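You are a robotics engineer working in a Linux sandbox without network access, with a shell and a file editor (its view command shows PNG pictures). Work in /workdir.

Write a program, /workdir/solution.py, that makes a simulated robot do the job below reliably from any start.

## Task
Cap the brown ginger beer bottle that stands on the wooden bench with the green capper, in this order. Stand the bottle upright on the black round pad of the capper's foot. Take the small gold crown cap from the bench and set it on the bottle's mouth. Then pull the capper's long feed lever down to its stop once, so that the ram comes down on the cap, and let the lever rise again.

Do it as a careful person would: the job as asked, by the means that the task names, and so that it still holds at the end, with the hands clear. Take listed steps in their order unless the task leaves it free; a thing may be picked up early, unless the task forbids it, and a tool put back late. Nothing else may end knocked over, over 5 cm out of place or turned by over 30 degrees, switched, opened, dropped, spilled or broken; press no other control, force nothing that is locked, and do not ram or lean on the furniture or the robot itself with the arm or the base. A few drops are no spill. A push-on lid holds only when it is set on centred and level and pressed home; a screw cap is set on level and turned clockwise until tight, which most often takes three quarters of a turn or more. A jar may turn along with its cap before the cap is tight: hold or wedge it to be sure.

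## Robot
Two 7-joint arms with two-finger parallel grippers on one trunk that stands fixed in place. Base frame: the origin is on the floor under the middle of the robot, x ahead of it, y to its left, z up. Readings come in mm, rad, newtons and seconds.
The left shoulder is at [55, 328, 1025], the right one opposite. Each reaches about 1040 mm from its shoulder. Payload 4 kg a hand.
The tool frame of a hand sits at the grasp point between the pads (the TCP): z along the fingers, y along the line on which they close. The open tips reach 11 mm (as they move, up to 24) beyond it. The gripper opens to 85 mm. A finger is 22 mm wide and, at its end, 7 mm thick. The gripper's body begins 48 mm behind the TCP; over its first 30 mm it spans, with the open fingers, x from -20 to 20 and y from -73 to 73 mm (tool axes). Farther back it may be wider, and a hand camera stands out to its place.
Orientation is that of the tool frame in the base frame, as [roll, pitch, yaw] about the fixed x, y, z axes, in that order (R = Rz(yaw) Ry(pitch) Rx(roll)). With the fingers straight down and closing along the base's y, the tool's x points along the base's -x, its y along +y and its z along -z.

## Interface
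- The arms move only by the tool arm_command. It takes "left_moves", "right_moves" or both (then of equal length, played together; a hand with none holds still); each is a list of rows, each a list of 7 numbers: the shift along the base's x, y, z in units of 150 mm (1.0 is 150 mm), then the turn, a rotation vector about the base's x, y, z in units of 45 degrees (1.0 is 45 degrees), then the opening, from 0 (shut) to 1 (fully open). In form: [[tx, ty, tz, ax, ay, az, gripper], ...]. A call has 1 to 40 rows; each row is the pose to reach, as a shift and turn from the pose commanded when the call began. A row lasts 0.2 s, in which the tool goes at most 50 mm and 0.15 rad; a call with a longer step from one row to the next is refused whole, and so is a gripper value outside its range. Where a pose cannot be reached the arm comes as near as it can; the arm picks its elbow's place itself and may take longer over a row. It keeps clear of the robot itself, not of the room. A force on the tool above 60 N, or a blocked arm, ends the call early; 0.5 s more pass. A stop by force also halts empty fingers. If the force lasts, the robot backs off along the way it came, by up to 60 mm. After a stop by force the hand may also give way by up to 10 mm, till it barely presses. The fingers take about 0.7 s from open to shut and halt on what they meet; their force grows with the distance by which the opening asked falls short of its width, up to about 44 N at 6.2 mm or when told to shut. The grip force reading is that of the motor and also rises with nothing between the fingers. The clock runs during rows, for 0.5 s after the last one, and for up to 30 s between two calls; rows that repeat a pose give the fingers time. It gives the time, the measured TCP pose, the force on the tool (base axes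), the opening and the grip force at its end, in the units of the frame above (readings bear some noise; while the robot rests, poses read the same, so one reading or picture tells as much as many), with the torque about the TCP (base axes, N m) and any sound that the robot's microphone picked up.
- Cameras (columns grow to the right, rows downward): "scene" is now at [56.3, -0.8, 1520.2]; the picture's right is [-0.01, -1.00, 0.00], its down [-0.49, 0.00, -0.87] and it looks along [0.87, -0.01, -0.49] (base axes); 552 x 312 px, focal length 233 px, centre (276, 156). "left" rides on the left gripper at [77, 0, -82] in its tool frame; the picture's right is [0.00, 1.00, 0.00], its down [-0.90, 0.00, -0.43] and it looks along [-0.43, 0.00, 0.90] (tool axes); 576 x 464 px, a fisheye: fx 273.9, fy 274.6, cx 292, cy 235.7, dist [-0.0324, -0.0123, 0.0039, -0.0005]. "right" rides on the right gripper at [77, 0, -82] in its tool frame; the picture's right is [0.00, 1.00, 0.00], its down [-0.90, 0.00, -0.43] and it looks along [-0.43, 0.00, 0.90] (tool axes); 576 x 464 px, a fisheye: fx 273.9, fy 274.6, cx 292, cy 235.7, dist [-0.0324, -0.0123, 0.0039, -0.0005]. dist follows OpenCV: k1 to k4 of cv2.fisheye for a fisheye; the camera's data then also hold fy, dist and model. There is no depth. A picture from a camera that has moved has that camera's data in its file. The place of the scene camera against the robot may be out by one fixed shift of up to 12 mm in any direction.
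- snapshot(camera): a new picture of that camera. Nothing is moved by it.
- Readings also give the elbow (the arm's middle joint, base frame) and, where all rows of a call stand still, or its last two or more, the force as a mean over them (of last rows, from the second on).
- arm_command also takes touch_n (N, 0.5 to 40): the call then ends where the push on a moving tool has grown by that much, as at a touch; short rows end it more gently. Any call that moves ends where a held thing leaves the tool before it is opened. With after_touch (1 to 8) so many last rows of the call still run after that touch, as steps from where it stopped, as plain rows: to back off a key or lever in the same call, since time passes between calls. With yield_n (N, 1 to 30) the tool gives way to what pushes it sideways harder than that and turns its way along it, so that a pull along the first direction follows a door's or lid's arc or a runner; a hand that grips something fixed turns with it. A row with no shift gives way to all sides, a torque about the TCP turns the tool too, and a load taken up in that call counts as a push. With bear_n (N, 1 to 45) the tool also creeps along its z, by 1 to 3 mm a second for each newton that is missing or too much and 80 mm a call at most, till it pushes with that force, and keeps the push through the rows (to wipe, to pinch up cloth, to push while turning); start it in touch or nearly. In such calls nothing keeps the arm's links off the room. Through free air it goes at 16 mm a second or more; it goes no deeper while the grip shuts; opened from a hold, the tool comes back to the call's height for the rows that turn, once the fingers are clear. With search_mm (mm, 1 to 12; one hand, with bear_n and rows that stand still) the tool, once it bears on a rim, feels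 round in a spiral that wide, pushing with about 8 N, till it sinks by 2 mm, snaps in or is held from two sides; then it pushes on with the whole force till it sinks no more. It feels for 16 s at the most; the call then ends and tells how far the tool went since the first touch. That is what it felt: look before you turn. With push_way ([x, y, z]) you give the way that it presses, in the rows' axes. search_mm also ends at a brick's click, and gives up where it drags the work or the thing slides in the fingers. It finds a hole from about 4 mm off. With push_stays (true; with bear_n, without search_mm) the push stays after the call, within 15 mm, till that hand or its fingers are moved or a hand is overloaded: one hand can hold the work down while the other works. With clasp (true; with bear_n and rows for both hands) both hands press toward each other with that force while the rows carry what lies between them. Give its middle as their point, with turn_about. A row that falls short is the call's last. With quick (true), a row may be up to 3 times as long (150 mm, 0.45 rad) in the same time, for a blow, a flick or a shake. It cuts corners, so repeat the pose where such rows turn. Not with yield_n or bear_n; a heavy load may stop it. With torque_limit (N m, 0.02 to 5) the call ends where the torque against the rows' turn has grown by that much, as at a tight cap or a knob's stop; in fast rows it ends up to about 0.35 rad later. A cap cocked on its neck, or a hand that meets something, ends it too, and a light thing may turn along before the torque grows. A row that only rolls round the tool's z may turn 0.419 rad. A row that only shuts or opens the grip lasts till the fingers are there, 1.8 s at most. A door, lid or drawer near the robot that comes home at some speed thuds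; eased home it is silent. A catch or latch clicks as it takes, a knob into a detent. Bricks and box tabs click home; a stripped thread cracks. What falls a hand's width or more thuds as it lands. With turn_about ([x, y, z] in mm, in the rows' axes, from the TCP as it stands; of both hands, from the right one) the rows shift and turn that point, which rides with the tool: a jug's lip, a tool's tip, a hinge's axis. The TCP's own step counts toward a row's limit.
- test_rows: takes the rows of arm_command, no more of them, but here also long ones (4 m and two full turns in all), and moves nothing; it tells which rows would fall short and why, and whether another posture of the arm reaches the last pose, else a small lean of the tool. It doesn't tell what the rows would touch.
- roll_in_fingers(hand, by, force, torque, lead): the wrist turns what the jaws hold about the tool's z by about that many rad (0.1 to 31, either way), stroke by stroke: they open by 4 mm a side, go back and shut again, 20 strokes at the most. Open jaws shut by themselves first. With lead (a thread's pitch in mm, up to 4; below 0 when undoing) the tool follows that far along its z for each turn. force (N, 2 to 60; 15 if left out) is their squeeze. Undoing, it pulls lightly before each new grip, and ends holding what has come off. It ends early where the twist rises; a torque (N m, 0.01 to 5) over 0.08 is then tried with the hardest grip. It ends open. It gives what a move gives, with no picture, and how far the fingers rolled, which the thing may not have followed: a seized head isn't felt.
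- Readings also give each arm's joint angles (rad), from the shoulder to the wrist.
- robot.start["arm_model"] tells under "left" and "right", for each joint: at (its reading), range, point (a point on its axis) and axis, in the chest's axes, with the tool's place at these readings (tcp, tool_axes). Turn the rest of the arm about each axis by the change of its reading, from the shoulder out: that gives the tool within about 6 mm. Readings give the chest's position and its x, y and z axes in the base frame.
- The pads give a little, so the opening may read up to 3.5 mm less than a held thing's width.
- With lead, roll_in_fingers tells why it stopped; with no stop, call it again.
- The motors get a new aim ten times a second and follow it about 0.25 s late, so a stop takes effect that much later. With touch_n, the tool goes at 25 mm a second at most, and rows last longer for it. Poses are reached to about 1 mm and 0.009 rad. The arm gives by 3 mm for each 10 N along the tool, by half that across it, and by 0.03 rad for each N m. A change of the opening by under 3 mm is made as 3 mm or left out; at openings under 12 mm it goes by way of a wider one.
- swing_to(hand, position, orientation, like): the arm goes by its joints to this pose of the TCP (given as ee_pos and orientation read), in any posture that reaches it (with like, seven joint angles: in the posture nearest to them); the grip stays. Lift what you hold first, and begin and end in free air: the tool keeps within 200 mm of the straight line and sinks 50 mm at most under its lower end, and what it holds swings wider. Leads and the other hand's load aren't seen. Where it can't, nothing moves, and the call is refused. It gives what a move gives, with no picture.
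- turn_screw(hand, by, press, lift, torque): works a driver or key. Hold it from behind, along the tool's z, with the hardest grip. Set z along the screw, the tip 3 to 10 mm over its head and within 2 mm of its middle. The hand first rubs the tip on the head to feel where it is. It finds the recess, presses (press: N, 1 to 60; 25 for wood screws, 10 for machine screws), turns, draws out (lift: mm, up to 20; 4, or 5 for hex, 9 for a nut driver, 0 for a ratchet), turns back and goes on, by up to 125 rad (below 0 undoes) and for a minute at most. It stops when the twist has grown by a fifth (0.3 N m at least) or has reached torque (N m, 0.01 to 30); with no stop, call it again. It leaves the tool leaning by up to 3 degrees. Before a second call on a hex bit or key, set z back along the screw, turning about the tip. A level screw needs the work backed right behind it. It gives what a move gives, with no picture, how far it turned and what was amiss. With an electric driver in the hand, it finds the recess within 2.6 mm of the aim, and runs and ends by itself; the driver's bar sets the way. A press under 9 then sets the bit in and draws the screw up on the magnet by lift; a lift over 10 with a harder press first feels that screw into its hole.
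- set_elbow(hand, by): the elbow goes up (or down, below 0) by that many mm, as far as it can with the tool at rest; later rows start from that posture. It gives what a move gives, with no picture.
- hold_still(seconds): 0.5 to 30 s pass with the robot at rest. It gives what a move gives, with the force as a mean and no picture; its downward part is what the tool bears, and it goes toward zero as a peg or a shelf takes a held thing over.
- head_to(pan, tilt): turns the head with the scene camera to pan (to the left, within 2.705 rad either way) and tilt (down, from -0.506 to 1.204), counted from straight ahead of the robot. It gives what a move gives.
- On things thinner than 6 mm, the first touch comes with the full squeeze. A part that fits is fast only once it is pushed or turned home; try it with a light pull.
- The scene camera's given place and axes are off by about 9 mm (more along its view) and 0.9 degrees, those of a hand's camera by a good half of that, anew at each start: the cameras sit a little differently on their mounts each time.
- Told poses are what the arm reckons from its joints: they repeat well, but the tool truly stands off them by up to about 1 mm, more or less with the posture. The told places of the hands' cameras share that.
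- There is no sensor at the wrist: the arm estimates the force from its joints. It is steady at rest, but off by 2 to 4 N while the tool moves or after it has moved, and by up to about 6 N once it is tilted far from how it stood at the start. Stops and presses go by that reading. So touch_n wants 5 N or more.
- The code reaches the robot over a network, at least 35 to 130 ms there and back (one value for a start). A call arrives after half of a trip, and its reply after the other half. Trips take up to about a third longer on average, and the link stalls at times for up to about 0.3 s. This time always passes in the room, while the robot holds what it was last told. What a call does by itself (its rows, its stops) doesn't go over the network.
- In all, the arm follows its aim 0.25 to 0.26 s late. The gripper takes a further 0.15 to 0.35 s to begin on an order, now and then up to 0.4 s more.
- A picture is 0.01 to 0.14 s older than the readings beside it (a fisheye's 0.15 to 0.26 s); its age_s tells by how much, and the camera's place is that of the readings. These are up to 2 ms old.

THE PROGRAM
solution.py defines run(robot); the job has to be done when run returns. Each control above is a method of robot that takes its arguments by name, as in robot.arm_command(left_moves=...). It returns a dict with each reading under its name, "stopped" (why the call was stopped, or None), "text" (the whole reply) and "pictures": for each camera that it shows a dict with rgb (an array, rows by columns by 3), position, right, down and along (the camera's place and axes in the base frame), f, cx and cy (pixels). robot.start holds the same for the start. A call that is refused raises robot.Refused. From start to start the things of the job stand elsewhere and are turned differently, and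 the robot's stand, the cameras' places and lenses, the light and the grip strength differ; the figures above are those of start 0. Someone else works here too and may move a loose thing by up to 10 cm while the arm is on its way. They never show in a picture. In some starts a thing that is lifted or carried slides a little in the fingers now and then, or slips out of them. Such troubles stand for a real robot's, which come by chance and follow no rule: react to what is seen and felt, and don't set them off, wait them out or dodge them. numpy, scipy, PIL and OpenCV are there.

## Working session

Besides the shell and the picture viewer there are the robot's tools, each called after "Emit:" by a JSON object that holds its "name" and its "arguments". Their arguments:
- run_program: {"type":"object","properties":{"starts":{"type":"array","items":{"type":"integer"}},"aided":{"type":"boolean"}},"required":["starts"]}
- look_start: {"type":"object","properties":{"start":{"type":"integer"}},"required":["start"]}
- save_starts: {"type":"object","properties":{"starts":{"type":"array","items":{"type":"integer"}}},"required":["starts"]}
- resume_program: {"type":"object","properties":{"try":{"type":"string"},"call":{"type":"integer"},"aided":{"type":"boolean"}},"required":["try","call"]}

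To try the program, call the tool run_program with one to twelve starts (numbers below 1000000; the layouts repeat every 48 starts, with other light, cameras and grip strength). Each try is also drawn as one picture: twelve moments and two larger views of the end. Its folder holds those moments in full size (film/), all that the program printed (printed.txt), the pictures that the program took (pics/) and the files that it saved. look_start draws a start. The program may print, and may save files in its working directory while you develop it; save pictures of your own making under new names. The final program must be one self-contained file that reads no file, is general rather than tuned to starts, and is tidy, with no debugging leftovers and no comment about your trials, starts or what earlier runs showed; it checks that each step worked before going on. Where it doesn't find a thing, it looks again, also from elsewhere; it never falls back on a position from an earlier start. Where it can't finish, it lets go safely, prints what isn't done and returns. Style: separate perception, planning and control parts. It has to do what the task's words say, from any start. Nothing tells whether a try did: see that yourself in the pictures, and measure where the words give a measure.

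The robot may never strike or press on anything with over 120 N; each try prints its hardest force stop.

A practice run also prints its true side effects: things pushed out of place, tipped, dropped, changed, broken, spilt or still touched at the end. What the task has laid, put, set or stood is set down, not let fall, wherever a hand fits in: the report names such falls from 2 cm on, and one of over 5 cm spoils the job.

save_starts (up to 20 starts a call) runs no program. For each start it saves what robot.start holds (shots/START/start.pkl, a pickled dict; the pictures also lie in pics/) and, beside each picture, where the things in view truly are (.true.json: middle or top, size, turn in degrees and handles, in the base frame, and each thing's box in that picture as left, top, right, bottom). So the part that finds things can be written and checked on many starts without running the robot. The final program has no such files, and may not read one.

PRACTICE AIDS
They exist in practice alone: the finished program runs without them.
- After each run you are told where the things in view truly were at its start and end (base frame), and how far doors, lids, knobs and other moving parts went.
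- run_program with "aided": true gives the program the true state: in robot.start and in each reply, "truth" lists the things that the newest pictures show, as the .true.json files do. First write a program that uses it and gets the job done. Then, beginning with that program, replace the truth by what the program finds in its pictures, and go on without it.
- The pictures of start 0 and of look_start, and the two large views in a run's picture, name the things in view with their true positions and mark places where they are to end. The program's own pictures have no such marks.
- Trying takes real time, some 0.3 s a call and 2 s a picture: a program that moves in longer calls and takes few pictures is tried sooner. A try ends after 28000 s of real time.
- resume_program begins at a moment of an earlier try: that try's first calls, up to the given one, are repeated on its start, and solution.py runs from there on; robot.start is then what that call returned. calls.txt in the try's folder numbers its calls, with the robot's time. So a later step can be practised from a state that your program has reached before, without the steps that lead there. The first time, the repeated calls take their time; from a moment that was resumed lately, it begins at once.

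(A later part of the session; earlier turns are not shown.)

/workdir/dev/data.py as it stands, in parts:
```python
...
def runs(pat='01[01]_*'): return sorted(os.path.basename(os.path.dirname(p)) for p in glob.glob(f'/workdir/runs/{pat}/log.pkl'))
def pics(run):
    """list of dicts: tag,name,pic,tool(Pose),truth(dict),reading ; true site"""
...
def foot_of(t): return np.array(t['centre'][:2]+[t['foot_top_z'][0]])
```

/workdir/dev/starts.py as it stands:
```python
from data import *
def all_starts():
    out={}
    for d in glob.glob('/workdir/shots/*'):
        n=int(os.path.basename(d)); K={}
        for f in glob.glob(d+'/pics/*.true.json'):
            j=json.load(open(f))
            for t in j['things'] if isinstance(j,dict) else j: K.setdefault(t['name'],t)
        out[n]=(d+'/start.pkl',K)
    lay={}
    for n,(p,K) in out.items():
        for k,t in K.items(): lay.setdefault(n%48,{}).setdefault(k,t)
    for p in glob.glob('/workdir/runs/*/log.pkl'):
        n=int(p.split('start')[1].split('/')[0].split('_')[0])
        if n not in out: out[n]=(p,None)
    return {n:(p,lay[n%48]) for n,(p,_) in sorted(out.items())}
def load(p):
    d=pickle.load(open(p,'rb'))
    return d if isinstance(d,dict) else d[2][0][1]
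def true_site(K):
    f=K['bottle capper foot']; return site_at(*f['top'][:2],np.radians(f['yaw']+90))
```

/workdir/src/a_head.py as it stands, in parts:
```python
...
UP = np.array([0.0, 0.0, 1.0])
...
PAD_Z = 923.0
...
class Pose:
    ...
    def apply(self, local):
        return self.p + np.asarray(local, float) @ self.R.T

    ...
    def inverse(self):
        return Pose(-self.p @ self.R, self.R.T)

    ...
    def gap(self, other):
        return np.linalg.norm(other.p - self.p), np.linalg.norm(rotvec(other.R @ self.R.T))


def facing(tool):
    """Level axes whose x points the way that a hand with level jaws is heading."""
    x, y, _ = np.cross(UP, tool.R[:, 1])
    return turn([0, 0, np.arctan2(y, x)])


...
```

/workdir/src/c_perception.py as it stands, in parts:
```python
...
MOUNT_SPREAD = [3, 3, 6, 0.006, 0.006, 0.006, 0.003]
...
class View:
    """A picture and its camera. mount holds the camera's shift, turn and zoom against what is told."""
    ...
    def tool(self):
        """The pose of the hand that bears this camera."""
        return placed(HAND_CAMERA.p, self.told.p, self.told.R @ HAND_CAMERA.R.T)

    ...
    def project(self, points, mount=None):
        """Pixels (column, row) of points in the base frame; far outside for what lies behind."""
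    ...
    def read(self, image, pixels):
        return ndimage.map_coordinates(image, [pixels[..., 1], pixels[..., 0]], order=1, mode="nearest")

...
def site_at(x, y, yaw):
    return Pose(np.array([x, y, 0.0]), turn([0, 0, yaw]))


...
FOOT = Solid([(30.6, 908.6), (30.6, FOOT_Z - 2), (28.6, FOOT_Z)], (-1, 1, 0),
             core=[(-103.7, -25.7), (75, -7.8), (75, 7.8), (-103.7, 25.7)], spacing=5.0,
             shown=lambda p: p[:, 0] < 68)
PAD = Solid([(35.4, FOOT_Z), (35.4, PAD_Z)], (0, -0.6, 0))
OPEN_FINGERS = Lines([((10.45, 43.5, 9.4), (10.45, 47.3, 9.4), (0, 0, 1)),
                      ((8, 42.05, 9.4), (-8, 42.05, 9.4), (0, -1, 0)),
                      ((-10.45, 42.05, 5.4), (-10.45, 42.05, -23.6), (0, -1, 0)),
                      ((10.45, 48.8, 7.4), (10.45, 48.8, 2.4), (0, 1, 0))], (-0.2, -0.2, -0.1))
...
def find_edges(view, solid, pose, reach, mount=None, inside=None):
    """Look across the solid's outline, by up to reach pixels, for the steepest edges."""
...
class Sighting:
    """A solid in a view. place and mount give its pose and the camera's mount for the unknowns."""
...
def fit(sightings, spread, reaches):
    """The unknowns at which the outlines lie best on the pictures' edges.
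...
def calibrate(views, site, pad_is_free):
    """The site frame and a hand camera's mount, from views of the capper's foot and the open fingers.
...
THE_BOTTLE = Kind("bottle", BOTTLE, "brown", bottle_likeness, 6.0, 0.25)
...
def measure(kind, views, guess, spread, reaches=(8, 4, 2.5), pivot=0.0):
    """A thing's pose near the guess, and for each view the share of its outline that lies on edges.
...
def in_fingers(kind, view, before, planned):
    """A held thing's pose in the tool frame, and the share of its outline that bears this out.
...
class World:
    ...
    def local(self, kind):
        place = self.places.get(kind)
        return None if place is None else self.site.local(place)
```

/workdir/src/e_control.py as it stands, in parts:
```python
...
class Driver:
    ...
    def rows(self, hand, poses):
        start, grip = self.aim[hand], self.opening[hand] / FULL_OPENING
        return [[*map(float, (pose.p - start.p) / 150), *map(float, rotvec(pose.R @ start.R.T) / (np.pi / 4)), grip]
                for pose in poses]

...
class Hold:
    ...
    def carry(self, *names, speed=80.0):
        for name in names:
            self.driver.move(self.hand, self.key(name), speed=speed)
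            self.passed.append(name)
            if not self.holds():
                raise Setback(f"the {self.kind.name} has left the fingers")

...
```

View /tmp/s43.png

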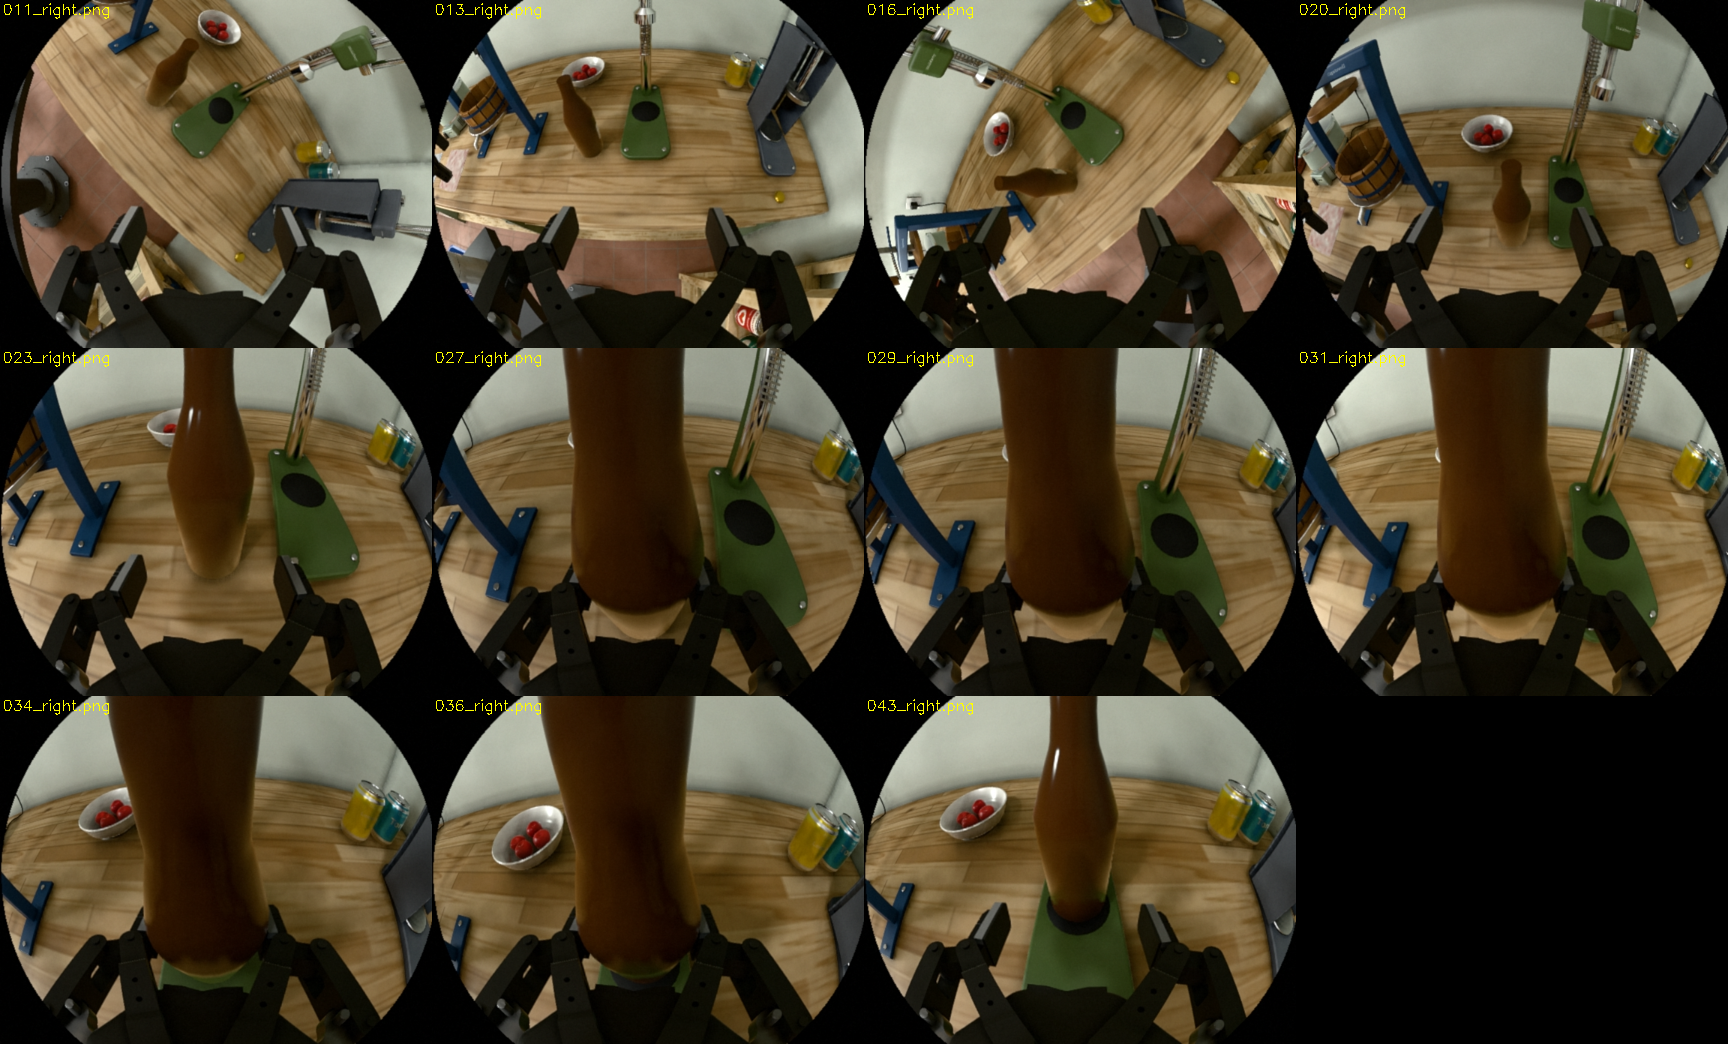

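```bash
cd /workdir; cat dev/data.py; grep -n "def bottle" -A45 src/d_plan.py | head -130
```

```text
import pickle,glob,os,sys,json
import numpy as np
sys.path.insert(0,'/workdir/dev')
exec(''.join(open(f'/workdir/src/{n}.py').read() for n in('a_head','b_model','c_perception') if os.path.exists(f'/workdir/src/{n}.py')),globals())
np.set_printoptions(precision=2,suppress=True,linewidth=170)
from viz import hcat,vcat
def runs(pat='01[01]_*'): return sorted(os.path.basename(os.path.dirname(p)) for p in glob.glob(f'/workdir/runs/{pat}/log.pkl'))
def pics(run):
    """list of dicts: tag,name,pic,tool(Pose),truth(dict),reading ; true site"""
    Rw,o,log=pickle.load(open(f'/workdir/runs/{run}/log.pkl','rb')); out=[]; last=None; known={}
    for tag,r in log:
        if 'left_ee_pos' in r: last=r
        T={}
        for t in r.get('truth') or []: T.setdefault(t['name'],t)
        known={**known,**T}
        for n,c in r.get('pictures',{}).items():
            tool=None if n=='scene' else Pose(np.array(last[n+'_ee_pos']),Rotation.from_euler('xyz',last[n+'_orientation']).as_matrix())
            out.append(dict(tag=tag,name=n,pic=c,tool=tool,truth=known,seen=T,reading=last))
    return Pose(o,Rw),out
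def foot_of(t): return np.array(t['centre'][:2]+[t['foot_top_z'][0]])
262:def bottle_keys(foot, choice):
263-    """Key poses (site frame) that take the bottle by its body from where it stands to the pad."""
264-    take, put, pitch, back, stand_off = choice
265-
266-    def held(point, azimuth):
267-        return placed(BOTTLE_IN_HAND, point + BODY_GRIP_HEIGHT * UP, attitude(azimuth, pitch))
268-    high = BENCH_Z + BOTTLE_LIFT
269-    lifted = np.array([foot[0], foot[1], high])
270-    grip, stood = held(foot, take), held(PAD_Z * UP, put)
271-    return {"look": grip.shifted(-stand_off * heading(take) + 200 * UP),
272-            "near": grip.shifted(-66 * heading(take) + 8 * UP),
273-            "grip": grip,
274-            "lifted": held(lifted, take),
275-            "drawn": held(lifted - back * heading(take), take),
276-            "before": held(high * UP - 75 * heading(put), put),
277-            "over": held(high * UP, put),
278-            "down": stood,
279-            "out": stood.shifted(-66 * heading(put) + 8 * UP),
280-            "clear": stood.shifted(-85 * heading(put) + 110 * UP)}
281-
282-
283-def cap_in_hand(pitch):
284-    """Where the middle of the cap's lower rim is to lie in the tool frame: at the fingers' lowest corner."""
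285-    corner = np.array([-11.0, 0.0, finger_reach(2 * CAP_RADIUS)])
286-    ahead = np.interp(np.degrees(pitch), [30, 60, 90], [-3, 3, 11])
287-    return corner + attitude(0.0, pitch).T @ np.array([ahead, 0.0, -0.5])
288-
289-
290-def pick_keys(cap, take, back):
291-    """Key poses (site frame) that pick the cap up from where it lies."""
292-    grip = placed(cap_in_hand(CAP_PITCH), cap, attitude(take, CAP_PITCH))
293-    lifted = grip.shifted((BENCH_Z + CAP_LIFT - cap[2]) * UP)
294-    return {"look": grip.shifted(70 * UP - 30 * heading(take)),
295-            "near": grip.shifted(12 * UP),
296-            "grip": grip,
297-            "lifted": lifted,
298-            "drawn": lifted.shifted(-back * heading(take) + 10 * UP)}
299-
300-
301-def cap_keys(cap, choice):
302-    """Key poses (site frame) that take the cap from where it lies to the bottle's mouth.
303-
304-    The fingers pass level under the bell. The cap's front is then raised, and clears the mouth.
305-    """
306-    take, put, back = choice
307-    local, mouth = cap_in_hand(CAP_PITCH), (PAD_Z + BOTTLE_HEIGHT) * UP
--
377:def bottle_room(*way):
378-    """The gaps between the tall furniture and a bottle whose foot goes through the points (site frame)."""
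379-    feet = np.concatenate([np.linspace(a, b, 12) for a, b in zip(way, way[1:])])
380-    tall = [b for name in ("fruit press", "can crusher", "column", "walls") for b in WORKSHOP[name]]
381-    return np.min([distance_to(feet + z * UP, tall) - r for z, r in ((5, 30), (60, 30), (120, 30), (200, 14))], 0)
382-
383-
384-def stands_level(foot, cap):
385-    """Whether a bottle that is set down at a point (site frame) has only the bench under it."""
386-    low = WORKSHOP["foot"] + WORKSHOP["plates"] + ([] if cap is None else [post(*cap[:2], CAP_RADIUS, (905, 912))])
387-    return distance_to(np.array([foot[0], foot[1], BENCH_Z + 5]), low) > BOTTLE_RADIUS + 4
388-
389-
390-def ways_out(kind, pose):
391-    """Ways by which an open hand can leave, from the given pose, a thing that it no longer holds."""
392-    ways = [[(25, 10)]] if kind is THE_CAP else [[(66, 0), (80, 100)], [(45, 45), (60, 130)], [(10, 60), (10, 150)]]
393-    return [[pose.shifted(up * UP - back * facing(pose)[:, 0]) for back, up in way] for way in ways]
394-
395-
396-def down_at(cap, opening):
397-    """How a leg is checked on which the fingers are down at the cap."""
398-    under, beside = (("foot",), ()) if on_foot(cap) else ((), ("foot",))
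399-    return dict(opening=opening, near=("bottle", "plates", "can crusher") + beside, met=("bench",) + under)
400-
401-
402-def cap_legs(cap, *samples):
403-    """The legs on which the cap is picked up, and more, with so many samples each, that carry it low over the bench."""
404-    return ([Leg(0, CAP_OPENING)] + [Leg(n, **down_at(cap, CAP_OPENING)) for n in (2, 1, 1)]
405-            + [Leg(n, 2 * CAP_RADIUS, met=("bench", "foot", "plates")) for n in (3, *samples)])
406-
407-
408-def in_degrees(*ranges):
409-    return itertools.product(*(np.radians(list(r)) for r in ranges))
410-
411-
412-class Tasks:
413-    """Draws up the ways in which each step can be done."""
414-
415-    def __init__(self, world):
416-        self.world = world
417-
418-    def sketch(self, keys, cost):
419-        return Sketch({name: self.world.site.carry(pose) for name, pose in keys.items()}, cost)
420-
421-    def survey(self):
422-        def draw(bottle, choice):
--
441:    def bottle(self, foot):
442-        def draw(place, choice):
443-            keys = bottle_keys(place, choice)
444-            room = bottle_room(*(keys[name].apply(BOTTLE_IN_HAND) - BODY_GRIP_HEIGHT * UP
445-                                 for name in ("lifted", "drawn", "before", "over")))
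446-            if room.min() < min(LEAST_ROOM, room[0] - 0.5):
447-                return None
448-            take, put, _, back, stand_off = choice
449-            cost = 3 * abs(put) + 2 * abs(take - put) + back / 40 + (110 - stand_off) / 10
450-            return self.sketch(keys, cost + max(0.0, 16 - room[6:].min()))
451-        choices = [(*c, *more) for c in in_degrees(range(-135, 136, 15), (-50, -35, -20, 0, 20, 35, 50), (12, 27))
452-                   for more in ((0, 110), (90, 110), (0, 66)) if abs(c[0] - c[1]) < 1.6]
453-        close = dict(near=("column", "fruit press"), met=("bell",), without=("bottle",))
454-        legs = [Leg(0, FULL_OPENING, wide=True), Leg(5, FULL_OPENING, near=("bottle",)), Leg(2, FULL_OPENING, **close)]
455-        legs += [Leg(n, 2 * BOTTLE_RADIUS, grip_height=BODY_GRIP_HEIGHT, **close) for n in (1, 2, 8, 2)]
456-        legs += [Leg(n, FULL_OPENING, **close) for n in (1, 2, 2)]
457-        return Task(draw, foot, choices, legs, width=59.0)
458-
459-    def cap(self, cap):
460-        def draw(place, choice):
461-            take, put, back = choice
462-            return self.sketch(cap_keys(place, choice), 7 * abs(put) + 2 * abs(take - put) + back / 40)
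463-        choices = [(*c, back) for c in in_degrees(range(-135, 136, 15), (-50, -35, -20, 0, 20, 35))
464-                   for back in (0, 110) if abs(c[0] - c[1]) < 1.76]
465-        capping = dict(opening=2 * CAP_RADIUS, met=("bottle", "bell", "head"))
466-        return Task(draw, cap, choices, cap_legs(cap, 8) + [Leg(n, **capping) for n in (3, 2, 2, 1, 3, 2)], 33.0)
467-
468-    def flip(self, cap):
469-        def draw(place, choice):
470-            take, put, back, _, y = choice
471-            cost = 7 * abs(put) + 2 * abs(take - put) + back / 40 + abs(y) / 40
472-            return self.sketch(flip_keys(place, choice), cost)
473-        choices = [(*c, *more) for c in in_degrees(range(-135, 136, 15), (-35, 0, 35)) if abs(c[0] - c[1]) < 1.76
474-                   for more in itertools.product((0, 110), (-1, 1), (-130, 0, 130))]
475-        return Task(draw, cap, choices, cap_legs(cap, 8, 5, 5, 2, 2), width=33.0, detour="flip")
476-
```

```bash
cd /workdir/dev; cat > t_43.py <<'EOF'
from data import *
from starts import all_starts,true_site
import cv2
run=sys.argv[1]; n=int(run.split('start')[1]); K=all_starts()[n][1]; S=true_site(K)
def V(p,m=None):
    j=json.load(open(p[:-4]+'.json')); j['rgb']=cv2.imread(p)[...,::-1].copy(); return View(j,m)
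ps=[p for p in sorted(glob.glob(f'/workdir/runs/{run}/pics/*.png')) if not os.path.basename(p).startswith('000') and 'scene' not in p]
site,m=calibrate([V(p) for p in ps[:3]],S,True)
print('site err',S.local(site.p),'mount',m)
foot=foot_of(K['ginger beer bottle'])
pose,sh=measure(THE_BOTTLE,[V(p,m) for p in ps[3:5]],Pose(foot,np.eye(3)),[4,4,1,0,0],(14,7,3)); print('bench',S.local(pose.p)-S.local(foot),sh)
v=V(ps[5],m); planned=seen=v.tool.inverse().carry(Pose(pose.p,facing(v.tool)))
for p in ps[5:10]:
    v=V(p,m); seen,share=in_fingers(THE_BOTTLE,v,seen,planned)
    raw,_=measure(THE_BOTTLE,[v],v.tool.carry(seen),[3,1,8,0.005,0.03],(14,7,3),85.)
    print(os.path.basename(p),'tool',S.local(v.tool.p),'seen-planned',seen.apply(85*UP)-planned.apply(85*UP),'gap',planned.gap(seen),'share %.2f'%share,'foot',S.local(v.tool.apply(seen.p)),'rawtilt',np.degrees(S.R.T@raw.R[:,2])[:2])
pad=site.apply(PAD_Z*UP)
for group in ([10],[11],[10,11]):
    pose,sh=measure(THE_BOTTLE,[V(ps[k],m) for k in group],Pose(pad,np.eye(3)),[6,6,2,0,0],(14,7,3)); print([os.path.basename(ps[k]) for k in group],'true-site',S.local(pose.p),'own site',site.local(pose.p),sh)
for p in ps[12:]:
    v=V(p,m)
    if np.linalg.norm(v.tool.p-pad-200*UP)<260:
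        pose,sh=measure(THE_BOTTLE,[v],Pose(pad,np.eye(3)),[6,6,2,0,0],(14,7,3)); print(os.path.basename(p),S.local(v.tool.p),S.local(pose.p),sh)
EOF
python t_43.py 035_start43; python t_43.py 035_start44
```

```text
site err [ 4.7  -0.01  0.  ] mount [  5.96   3.66 -10.08   0.     0.    -0.     0.  ]
bench [ 3.58 -0.15  1.47] [np.float64(0.9720610426854085), np.float64(0.5609580386318447)]
027_right.png tool [-97.67 128.15 992.39] seen-planned [ 1.44  0.64 -2.59] gap (np.float64(3.0332880839443876), np.float64(1.646993258487102e-16)) share 0.50 foot [-97.06 127.9  908.94] rawtilt [-1.74 -0.06]
029_right.png tool [ -95.67  129.48 1019.12] seen-planned [-1.32  0.55 -1.72] gap (np.float64(2.2364806298329474), np.float64(1.646993258487102e-16)) share 0.49 foot [-95.47 129.06 932.81] rawtilt [-1.52  0.1 ]
031_right.png tool [ -95.58  128.77 1022.73] seen-planned [-1.52  0.52 -1.59] gap (np.float64(2.2610147481557656), np.float64(1.646993258487102e-16)) share 0.40 foot [-95.11 128.83 936.18] rawtilt [-1.47 -0.09]
034_right.png tool [ -70.13    0.36 1022.23] seen-planned [-5.67  0.34 -2.64] gap (np.float64(6.264965192396133), np.float64(1.646993258487102e-16)) share 0.22 foot [-72.48   0.5  932.46] rawtilt [-1.75 -0.03]
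036_right.png tool [   4.44    0.16 1021.81] seen-planned [-6.92  0.37 -1.89] gap (np.float64(7.183633929861071), np.float64(1.646993258487102e-16)) share 0.24 foot [  1.42  -0.24 930.62] rawtilt [-1.07  0.26]
['043_right.png'] true-site [  8.76  -0.93 925.58] own site [  4.06  -0.91 925.58] [np.float64(0.6846403868227829)]
['045_right.png'] true-site [  9.09  -0.77 925.57] own site [  4.4   -0.75 925.57] [np.float64(0.8199469550706417)]
['043_right.png', '045_right.png'] true-site [  8.99  -0.82 925.63] own site [  4.3   -0.8  925.63] [np.float64(0.7049238144909894), np.float64(0.8043653753982193)]
071_right.png [ -84.97    0.12 1091.08] [  9.46  -0.85 925.43] [np.float64(0.866268537144101)]
073_right.png [ -62.95    0.24 1153.71] [  9.22  -0.36 924.78] [np.float64(0.5051029466447376)]
076_right.png [ -49.52   -0.59 1150.76] [ 10.62  -0.86 924.88] [np.float64(0.5850999989272078)]
084_right.png [ -94.3    -0.15 1150.64] [ 10.63   0.07 922.87] [np.float64(0.5820677871913146)]
119_right.png [-174.4    -0.24 1172.74] [ 12.05  -0.32 923.5 ] [np.float64(0.651765306395171)]
site err [ 0.77 -0.83  0.  ] mount [ 0.68  0.42 -4.15  0.   -0.   -0.   -0.  ]
bench [ 0.44 -0.63  0.19] [np.float64(0.767085717727028), np.float64(0.6998808299919258)]
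025_right.png tool [-249.78   42.43  991.25] seen-planned [-0.08  0.04  0.28] gap (np.float64(0.29547197079819487), np.float64(5.801233989440807e-17)) share 0.35 foot [-246.83   43.23  904.99] rawtilt [-1.69 -0.53]
027_right.png tool [-250.5    42.4  1022.24] seen-planned [-0.41  0.    0.27] gap (np.float64(0.4921181145778592), np.float64(5.801233989440807e-17)) share 0.35 foot [-247.85   42.73  935.67] rawtilt [-1.35 -0.24]
029_right.png tool [-249.04   41.89 1022.14] seen-planned [-0.22 -0.03  0.34] gap (np.float64(0.4091549702474486), np.float64(5.801233989440807e-17)) share 0.35 foot [-246.27   42.27  935.71] rawtilt [-1.62 -0.24]
032_right.png tool [ -77.88   -0.88 1021.56] seen-planned [ 0.57 -0.05  0.6 ] gap (np.float64(0.8305542448202036), np.float64(5.801233989440807e-17)) share 0.46 foot [-75.13  -1.2  935.7 ] rawtilt [-1.96  0.17]
034_right.png tool [  -3.03   -1.48 1022.1 ] seen-planned [ 0.8  -0.04  1.12] gap (np.float64(1.3762735298162763), np.float64(5.801233989440807e-17)) share 0.40 foot [  1.06  -1.5  936.23] rawtilt [-2.94 -0.05]
['040_right.png'] true-site [  1.65  -0.89 922.84] own site [  0.87  -0.06 922.84] [np.float64(0.7677178018680517)]
['043_right.png'] true-site [  0.2   -1.13 922.65] own site [ -0.57  -0.31 922.65] [np.float64(0.7912179903062331)]
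['040_right.png', '043_right.png'] true-site [  0.31  -1.05 922.6 ] own site [ -0.46  -0.22 922.6 ] [np.float64(0.7206742346272531), np.float64(0.7803320438313883)]
068_right.png [ -86.62   -0.96 1091.71] [ -2.51  -1.07 923.72] [np.float64(0.8428434611885882)]
070_right.png [ -64.82   -0.16 1153.7 ] [  2.16  -0.96 921.21] [np.float64(0.5685166947659631)]
072_right.png [ -55.42   -1.58 1150.59] [  3.32  -1.09 921.14] [np.float64(0.6442011967947657)]
081_right.png [-102.19   -1.17 1150.39] [  0.93  -0.83 920.67] [np.float64(0.533932504217821)]
```

```bash
cd /workdir/dev; cat > t_cal2.py <<'EOF'
from data import *
from starts import all_starts,true_site
import cv2
A=all_starts()
def V(p,m=None):
    j=json.load(open(p[:-4]+'.json')); j['rgb']=cv2.imread(p)[...,::-1].copy(); return View(j,m)
def surveys():
    out=[]
    for d in sorted(glob.glob('/workdir/runs/03[45]_*')):
        n=int(d.split('start')[1]); S=true_site(A[n][1])
        ps=[p for p in sorted(glob.glob(d+'/pics/*.png')) if not os.path.basename(p).startswith('000') and 'scene' not in p]
        out.append((os.path.basename(d),S,[V(p) for p in ps[:3]]))
    for run in runs('0[23]*'):
        try: S,P=pics(run)
        except Exception as e: continue
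        n=int(run.split('start')[1].split('_')[0]); S=true_site(A[n][1]) if n in A else S
        sv=[p for p in P if p['tag'].startswith('snapshot:survey')]
        for k in range(0,len(sv)-2,3): out.append((run+sv[k]['name'][0],S,[View(p['pic']) for p in sv[k:k+3]]))
    return out
if __name__=='__main__':
    from multiprocessing import Pool
    SV=surveys(); pickle.dump([(n,S.p,S.R,[(v.rgb.astype(np.uint8),v.told.p,v.told.R,v.focal,v.centre,v.lens) for v in vs]) for n,S,vs in SV],open('/tmp/surveys.pkl','wb'))
    def f(k):
        n,S,vs=SV[k]; r=calibrate(vs,S,True)
        return (n,None) if r is None else (n,S.local(r[0].p)[:2],r[1]*[1,1,1,1000,1000,1000,1000])
    with Pool(os.cpu_count()) as p: R=p.map(f,range(len(SV)))
    for r in R: print(*r)
EOF
nproc; time python t_cal2.py
```

```text
2
034_start36 [0.1  0.77] [ 0.18 -2.51 10.97  0.12 -3.74 -0.53 -0.86]
034_start37 [-1.63  0.19] [-2.05  3.99  5.02  3.92 -4.41 -2.43 -1.72]
034_start38 [0.67 0.88] [ 0.36 -2.54 -7.76  0.04  0.73  6.05 -1.44]
034_start39 [-0.43  0.8 ] [  6.63  -2.29   2.13  -1.11 -12.36  -0.35  -0.3 ]
034_start40 [-1.21 -0.36] [ 0.28  0.87 -0.75  9.13  6.2   1.09 -1.87]
034_start41 [-1.06  1.46] [ 2.59 -1.74 -6.4   1.83 11.33 -0.12 -0.74]
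035_start42 [-1.59  0.1 ] [ 1.95 -1.2  -3.71  0.74 12.52  7.87 -1.25]
035_start43 [ 4.7  -0.01] [  5.96   3.66 -10.08   3.04   1.58  -3.51   0.43]
035_start44 [ 0.77 -0.83] [ 0.68  0.42 -4.15  4.03 -2.74 -1.01 -0.9 ]
035_start45 [0.07 0.8 ] [ -2.97  -0.56  -1.59   8.62  -0.2  -14.82  -1.2 ]
035_start46 [-1.09  1.01] [ 3.14 -0.68  6.9  -3.8  -1.19 -3.58 -1.34]
035_start47 [1.06 0.44] [ 2.18 -0.25 -3.52  7.2   4.95 -1.53 -0.44]
020_start107r [-0.81  0.78] [ 2.94 -3.45  1.96 -3.72  1.77 -5.06 -0.75]
020_start117l [-1.72  3.48] [ 6.27 -1.31  3.77  4.16 -4.5  -6.5  -3.75]
020_start98r [-3.08 -0.03] [-0.78 -1.42 -1.63  0.94  3.94  4.75 -2.4 ]
021_start110l [-0.05  0.38] [-4.42 -1.01 -0.13  6.28  0.58 -1.05 -1.01]
021_start128r [-2.4   0.17] [ -0.95  -0.43  -3.43 -11.9    5.62   3.96  -0.91]
021_start97r [ 2.92 -1.96] [-3.75  2.8  -7.28 -3.1  -0.81  2.69 -0.26]
023_start107r [-0.82  0.75] [ 2.89 -3.47  2.01 -4.04  2.06 -5.23 -1.01]
023_start117l [-1.91  4.15] [ 6.39 -1.21  3.74  5.09 -5.63 -6.83 -3.58]
023_start120r [-0.9   0.98] [ 5.55  5.11 -4.64 12.14  4.15 -1.23 -2.3 ]
023_start125r [-0.26 -0.72] [ 1.8   1.33 -0.22 -0.9  -8.18 -6.05 -1.18]
023_start4r [-0.61  0.63] [-2.91  3.45  5.05  3.76 11.13  0.57 -1.09]
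023_start97r [ 2.72 -2.01] [-3.67  2.74 -7.3  -3.34 -1.43  2.6  -0.24]
023_start97l [-0.4   0.03] [-1.79  3.63  5.    5.21  7.19  2.95 -1.89]
024_start144r [-2.2  -1.14] [ 2.75  2.45  1.02 -6.52  5.61  6.5  -1.38]
024_start150r [0.44 0.91] [ 0.92 -2.71 -3.28 -2.36 -3.08 -0.07 -0.45]
024_start152l [-1.15 -0.7 ] [-1.99  1.63  6.44 -6.76 -4.31 -8.69 -0.91]
024_start156l [ 1.03 -0.65] [-4.48 -3.6   6.96  6.27  1.23  0.33 -0.45]
024_start159r [-1.1   0.21] [-0.55  3.49 -3.66 -0.4  -4.48  2.71 -1.62]
024_start160r [1.27 2.67] [-2.59  0.01  8.43  0.37 11.16  0.83 -0.46]
024_start161r [-0.3 -0.5] [-2.37  2.19 -1.79  7.67  0.57 -1.86 -1.68]
024_start163r [ 0.31 -0.46] [ 3.56  1.9   3.84 -1.71  1.53  0.22 -1.37]
024_start164r [-0.09 -0.83] [ 1.07  2.57 -0.09  0.43 11.61  7.95 -1.72]
024_start166l [-0.57 -0.64] [-1.55  2.07  6.22 -2.48  2.74  3.29 -1.25]
025_start160r [1.28 2.42] [-2.49 -0.06  8.45 -0.33 10.38  1.13 -0.46]
025_start167r [-0.37  0.08] [-1.61 -2.65  7.18  5.27  6.11 -5.72 -1.21]
025_start169r [ 2.08 -0.33] [-4.27 -1.14  1.3   4.81  2.78  4.58  0.76]
025_start170r [0.13 0.33] [-4.79  2.76 -4.82  2.05  0.85  6.91 -1.15]
025_start172r [ 0.75 -0.55] [-5.61  2.8  -5.75 -1.77 -0.71 -4.06 -1.36]
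025_start174l [-1.29  0.7 ] [  2.49   1.24   0.67  -0.29  -8.52 -11.35  -1.35]
025_start175r [ 0.39 -0.97] [ 0.86 -3.   -2.94  7.52 -4.81 -0.82 -1.49]
025_start177l [-0.21  1.34] [ 1.89 -2.23  1.08  6.46 -1.67 -1.86 -2.2 ]
025_start178r [-1.02  0.79] [ 3.04 -2.46 -1.46  3.33  0.35  2.37 -1.82]
025_start179r [-1.52 -0.31] [ 4.04  3.26  5.69  2.47 -5.22  1.71 -1.16]
026_start167r [-0.09 -0.2 ] [-1.7  -2.73  7.18  4.34  6.71 -6.18 -0.83]
026_start193r [-0.37 -0.43] [-1.47  6.12 -4.11 -3.88 -1.07  2.23 -1.96]
026_start200l [-1.26  1.14] [ 5.4   4.11 -3.44  6.13 -9.02 -8.61 -2.93]
026_start204r [0.25 1.02] [-2.9   1.58 -7.61 -1.95 -0.83 -3.74 -1.92]
026_start213r [0.18 0.33] [ 6.26 -2.18  1.4  -1.19  3.86  4.7  -0.3 ]
026_start216r [-0.27  1.35] [ 3.52  0.44  0.69 13.11 -0.93  1.03 -2.03]
026_start220r [-0.08  0.55] [ 0.88  4.9  -7.17 11.77 -2.44 -3.6  -1.96]
026_start221r [-0.17  0.25] [ 2.74  5.01 -2.89 11.34  3.62  1.67 -2.17]
026_start225l [-1.28 -0.65] [ -6.33   0.61 -11.43  -2.8   -6.69  -0.47  -1.52]
032_start203r [-0.82  0.09] [-3.28  0.04  1.39 12.65  0.45 -6.41 -1.12]
032_start827r [-0.04  0.62] [-4.1   7.25  4.79  4.69 -7.55  3.99 -0.19]
033_start1010r [-1.21  2.39] [ 1.42  1.87  2.56  4.42 -5.65 -8.5  -1.87]
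033_start1011r [-1.52 -2.31] [ 1.75  0.63  2.64  9.87  8.64  3.82 -2.19]
033_start1013r [-1.21  0.34] [ 1.59  0.49 -0.79 -2.25  5.02 -2.26 -1.86]
033_start1015r [-0.21 -0.27] [-0.56  0.47 -2.4  13.63  7.73 -6.58 -2.51]
033_start1017r [ 2.37 -0.01] [-1.02  0.09  0.14  8.2  -2.3   8.18  0.62]
033_start1018l [-1.55 -0.84] [-3.67 -0.47  3.7  -2.88  7.17  2.2  -1.7 ]
033_start1021r [-0.48  0.07] [ -3.27   0.71  -1.17 -23.23  -2.85   5.17   0.38]
033_start1022l [-2.9  -0.46] [ 0.56  2.74 -9.26  4.14  4.39 -7.65 -2.45]
033_start1022r [-0.59 -0.2 ] [-3.53  1.32  2.37  7.67 -5.67 -5.55 -1.01]
033_start1026r [-1.14  1.8 ] [ 2.51 -3.44  7.16 18.19  1.22  1.88 -2.54]
033_start1035r [-0.06  0.25] [-0.88  3.59 -9.56  2.48 -6.01  3.51 -1.86]
real	0m11.433s
user	0m15.369s
sys	0m2.535s
```

```bash
cd /workdir/dev; cat > t_cal3.py <<'EOF'
from data import *
import cv2
def load():
    out=[]
    for n,p,R,vs in pickle.load(open('/tmp/surveys.pkl','rb')):
        V=[]
        for rgb,tp,tR,f,c,l in vs:
            V.append(View(dict(rgb=rgb,position=tp,right=tR[:,0],down=tR[:,1],along=tR[:,2],f=f[0],fy=f[1],cx=c[0]+.5,cy=c[1]+.5,dist=l)))
        out.append((n,Pose(p,R),V))
    return out
if __name__=='__main__':
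    n,S,vs=next(s for s in load() if s[0]==sys.argv[1])
    site,m=calibrate(vs,S,True); rows=[]
    for v in vs:
        Z=4; im=cv2.resize(np.clip(255*(v.rgb/255)**0.6,0,255).astype(np.uint8)[...,::-1],None,fx=Z,fy=Z,interpolation=cv2.INTER_CUBIC).copy()
        cs=[]
        for solid,pose,ins in((FOOT,site,v.green),(PAD,site,None),(OPEN_FINGERS,v.tool,None)):
            e=find_edges(v,solid,pose,2.5,m,ins); pr=v.project(pose.apply(e.points),m)
            for a,b,w in zip(pr,e.pixels,e.weights):
                cv2.circle(im,tuple(int(x) for x in (a+.5)*Z),1,(255,255,0),-1)
                if w>0.2: cv2.circle(im,tuple(int(x) for x in (b+.5)*Z),1,(0,0,255),-1)
            cs.append(pr)
        def cr(c,h): c=((c+.5)*Z).astype(int); return cv2.getRectSubPix(im,(2*h,500),(float(c[0]),float(c[1])))
        f=cs[2]; rows.append(np.hstack([cr(cs[0].mean(0),270),cr(f[f[:,0]<292].mean(0),150),cr(f[f[:,0]>292].mean(0),150)]))
    cv2.imwrite('/tmp/cal.png',np.vstack(rows))
EOF
python t_cal3.py 035_start43
```

```text
(no output)
```

View /tmp/cal.png

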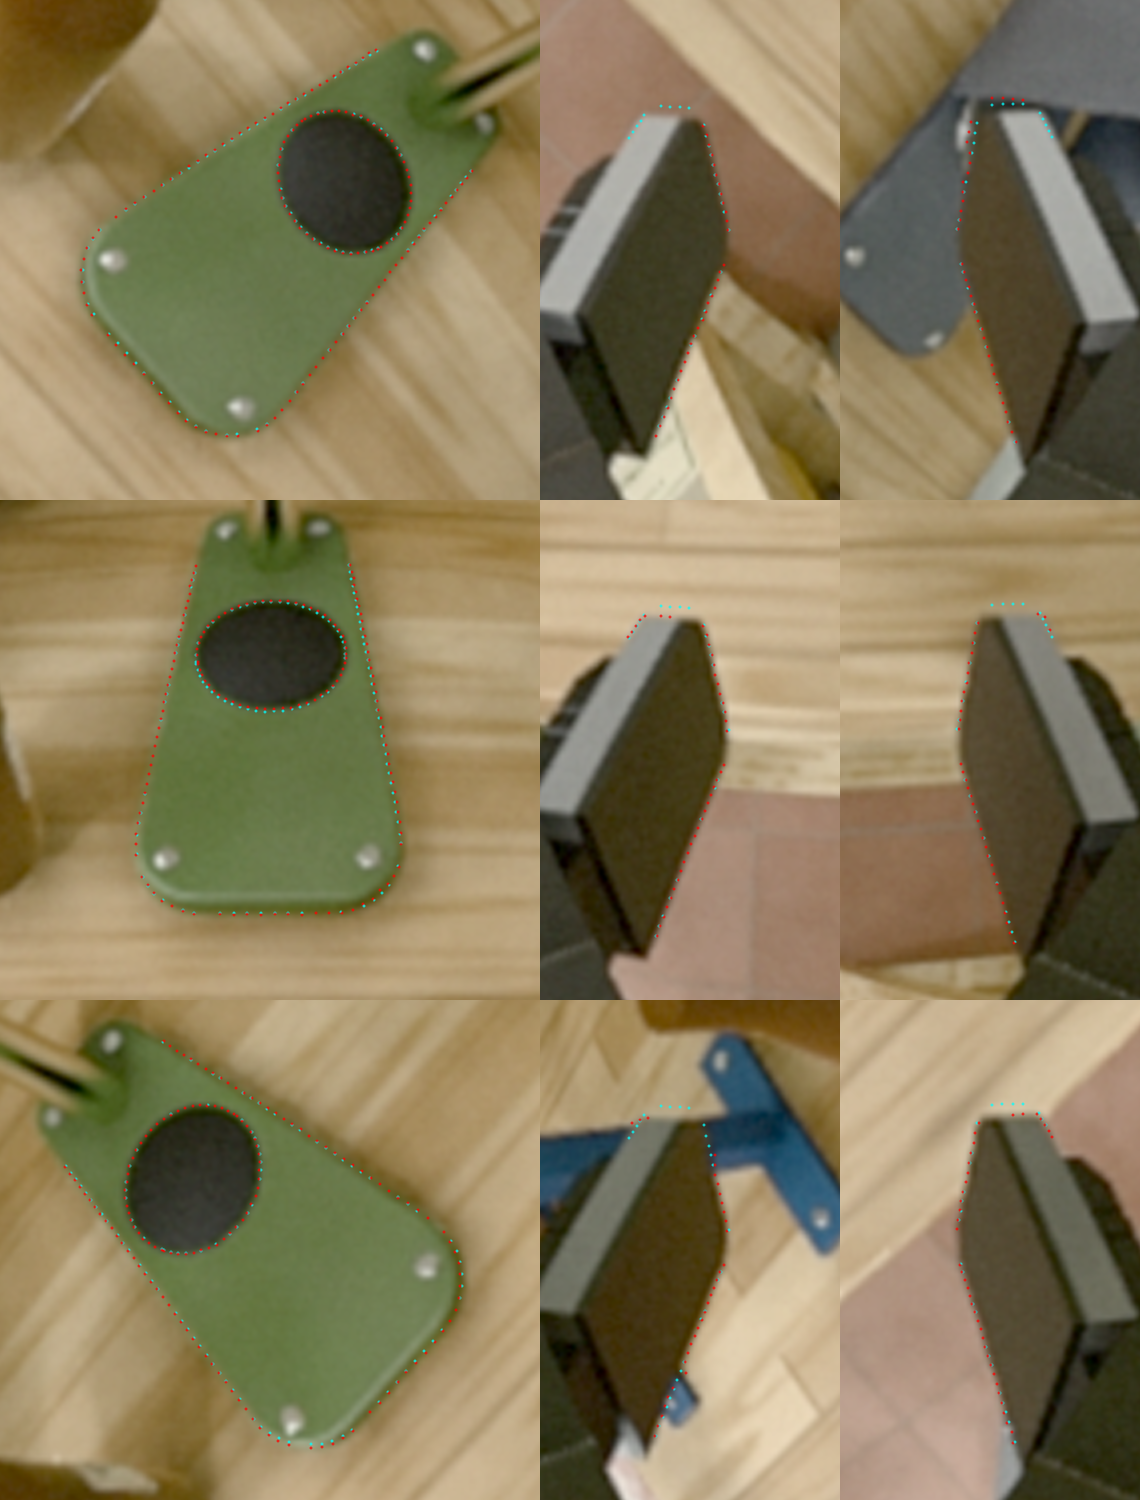

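```bash
cd /workdir/dev; cat > t_cal4.py <<'EOF'
from t_cal3 import *
from multiprocessing import Pool
SV=load()
def pinned(vs,S):
    place=lambda x:S.carry(site_at(*x[7:10])); mount=lambda x:x[:7]
    sg=[Sighting(v,FOOT,place,v.green,mount,10) for v in vs]+[Sighting(v,OPEN_FINGERS,lambda x,v=v:v.tool,None,mount,11) for v in vs]+[Sighting(v,PAD,place,None,mount,12) for v in vs]
    x,sh=fit(sg,MOUNT_SPREAD+[.3,.3,0.01,.3,.3,.3],(22,14,7,3,2.5)); return x
def rect(v,m,sgn):
    zs,ys=np.meshgrid(np.arange(16,-40,-.25),np.arange(38,56,.25),indexing='ij')
    P=np.stack([np.full_like(zs,10.45),sgn*ys,zs],-1); px=v.project(v.tool.apply(P),m)
    return np.stack([v.read(v.rgb[...,c],px) for c in range(3)],-1)
def f(k):
    n,S,vs=SV[k]; x=pinned(vs,S); return x,[rect(v,x[:7],s) for v in vs for s in(-1,1)]
if __name__=='__main__':
    with Pool(2) as p: R=p.map(f,range(len(SV)))
    pickle.dump([r[0] for r in R],open('/tmp/pinned.pkl','wb'))
    A=np.array([r[1] for r in R]); M=A.mean((0,1))
    g=lambda a:np.clip(255*(a/255)**.6,0,255).astype(np.uint8)[...,::-1]
    row1=np.hstack([g(M)]+[g(A[k].mean(0)) for k in range(19)]); rows=[row1]+[np.hstack([g(A[k,j]) for k in range(a,a+10) for j in(0,5)]) for a in(0,10,20)]
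    cv2.imwrite('/tmp/rect.png',np.vstack(rows))
    L=M.mean(-1); zs=np.arange(16,-40,-.25); ys=np.arange(38,56,.25)
    prof=L[:,(ys>44.5)&(ys<47.5)].mean(1); d=np.gradient(prof)
    print('z edges',[(zs[i],round(d[i],1)) for i in range(1,len(d)-1) if abs(d[i])>1 and abs(d[i])>=abs(d[i-1]) and abs(d[i])>=abs(d[i+1])])
    for lo,hi in((-26,-18),(-18,-8),(-8,0),(0,7)):
        prof=L[(zs>lo)&(zs<hi)].mean(0); d=np.gradient(prof)
        print('y edges',lo,hi,[(ys[i],round(d[i],1)) for i in range(1,len(d)-1) if abs(d[i])>1 and abs(d[i])>=abs(d[i-1]) and abs(d[i])>=abs(d[i+1])])
    X=np.array([r[0] for r in R]); print(X.mean(0)*([1]*3+[1000]*4+[1,1,1000,1,1,1])); print(X.std(0)*([1]*3+[1000]*4+[1,1,1000,1,1,1])); print(X[7])
EOF
python t_cal4.py
```

```text
z edges [(np.float64(8.0), np.float32(1.2)), (np.float64(6.75), np.float32(-1.6)), (np.float64(-27.0), np.float32(-18.4)), (np.float64(-30.0), np.float32(-1.1)), (np.float64(-31.0), np.float32(1.0))]
y edges -26 -18 [(np.float64(44.0), np.float32(19.6)), (np.float64(49.0), np.float32(-21.1)), (np.float64(52.5), np.float32(20.7))]
y edges -18 -8 [(np.float64(44.0), np.float32(19.1)), (np.float64(49.0), np.float32(-20.0)), (np.float64(52.5), np.float32(16.3))]
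y edges -8 0 [(np.float64(44.0), np.float32(18.6)), (np.float64(49.0), np.float32(-17.1)), (np.float64(52.25), np.float32(8.5))]
y edges 0 7 [(np.float64(39.0), np.float32(-6.2)), (np.float64(44.0), np.float32(17.2)), (np.float64(49.5), np.float32(-1.3))]
[ 0.1   0.66 -0.16  2.27  0.98 -0.68 -0.96 -0.16  0.11 -0.26 -0.05  0.05 -0.13]
[3.17 2.59 5.13 6.49 5.59 5.05 0.66 0.49 0.46 2.92 0.08 0.06 0.08]
[ 6.11  3.14 -9.73 -0.    0.   -0.   -0.    0.9   0.1  -0.    0.02  0.01  0.  ]
```

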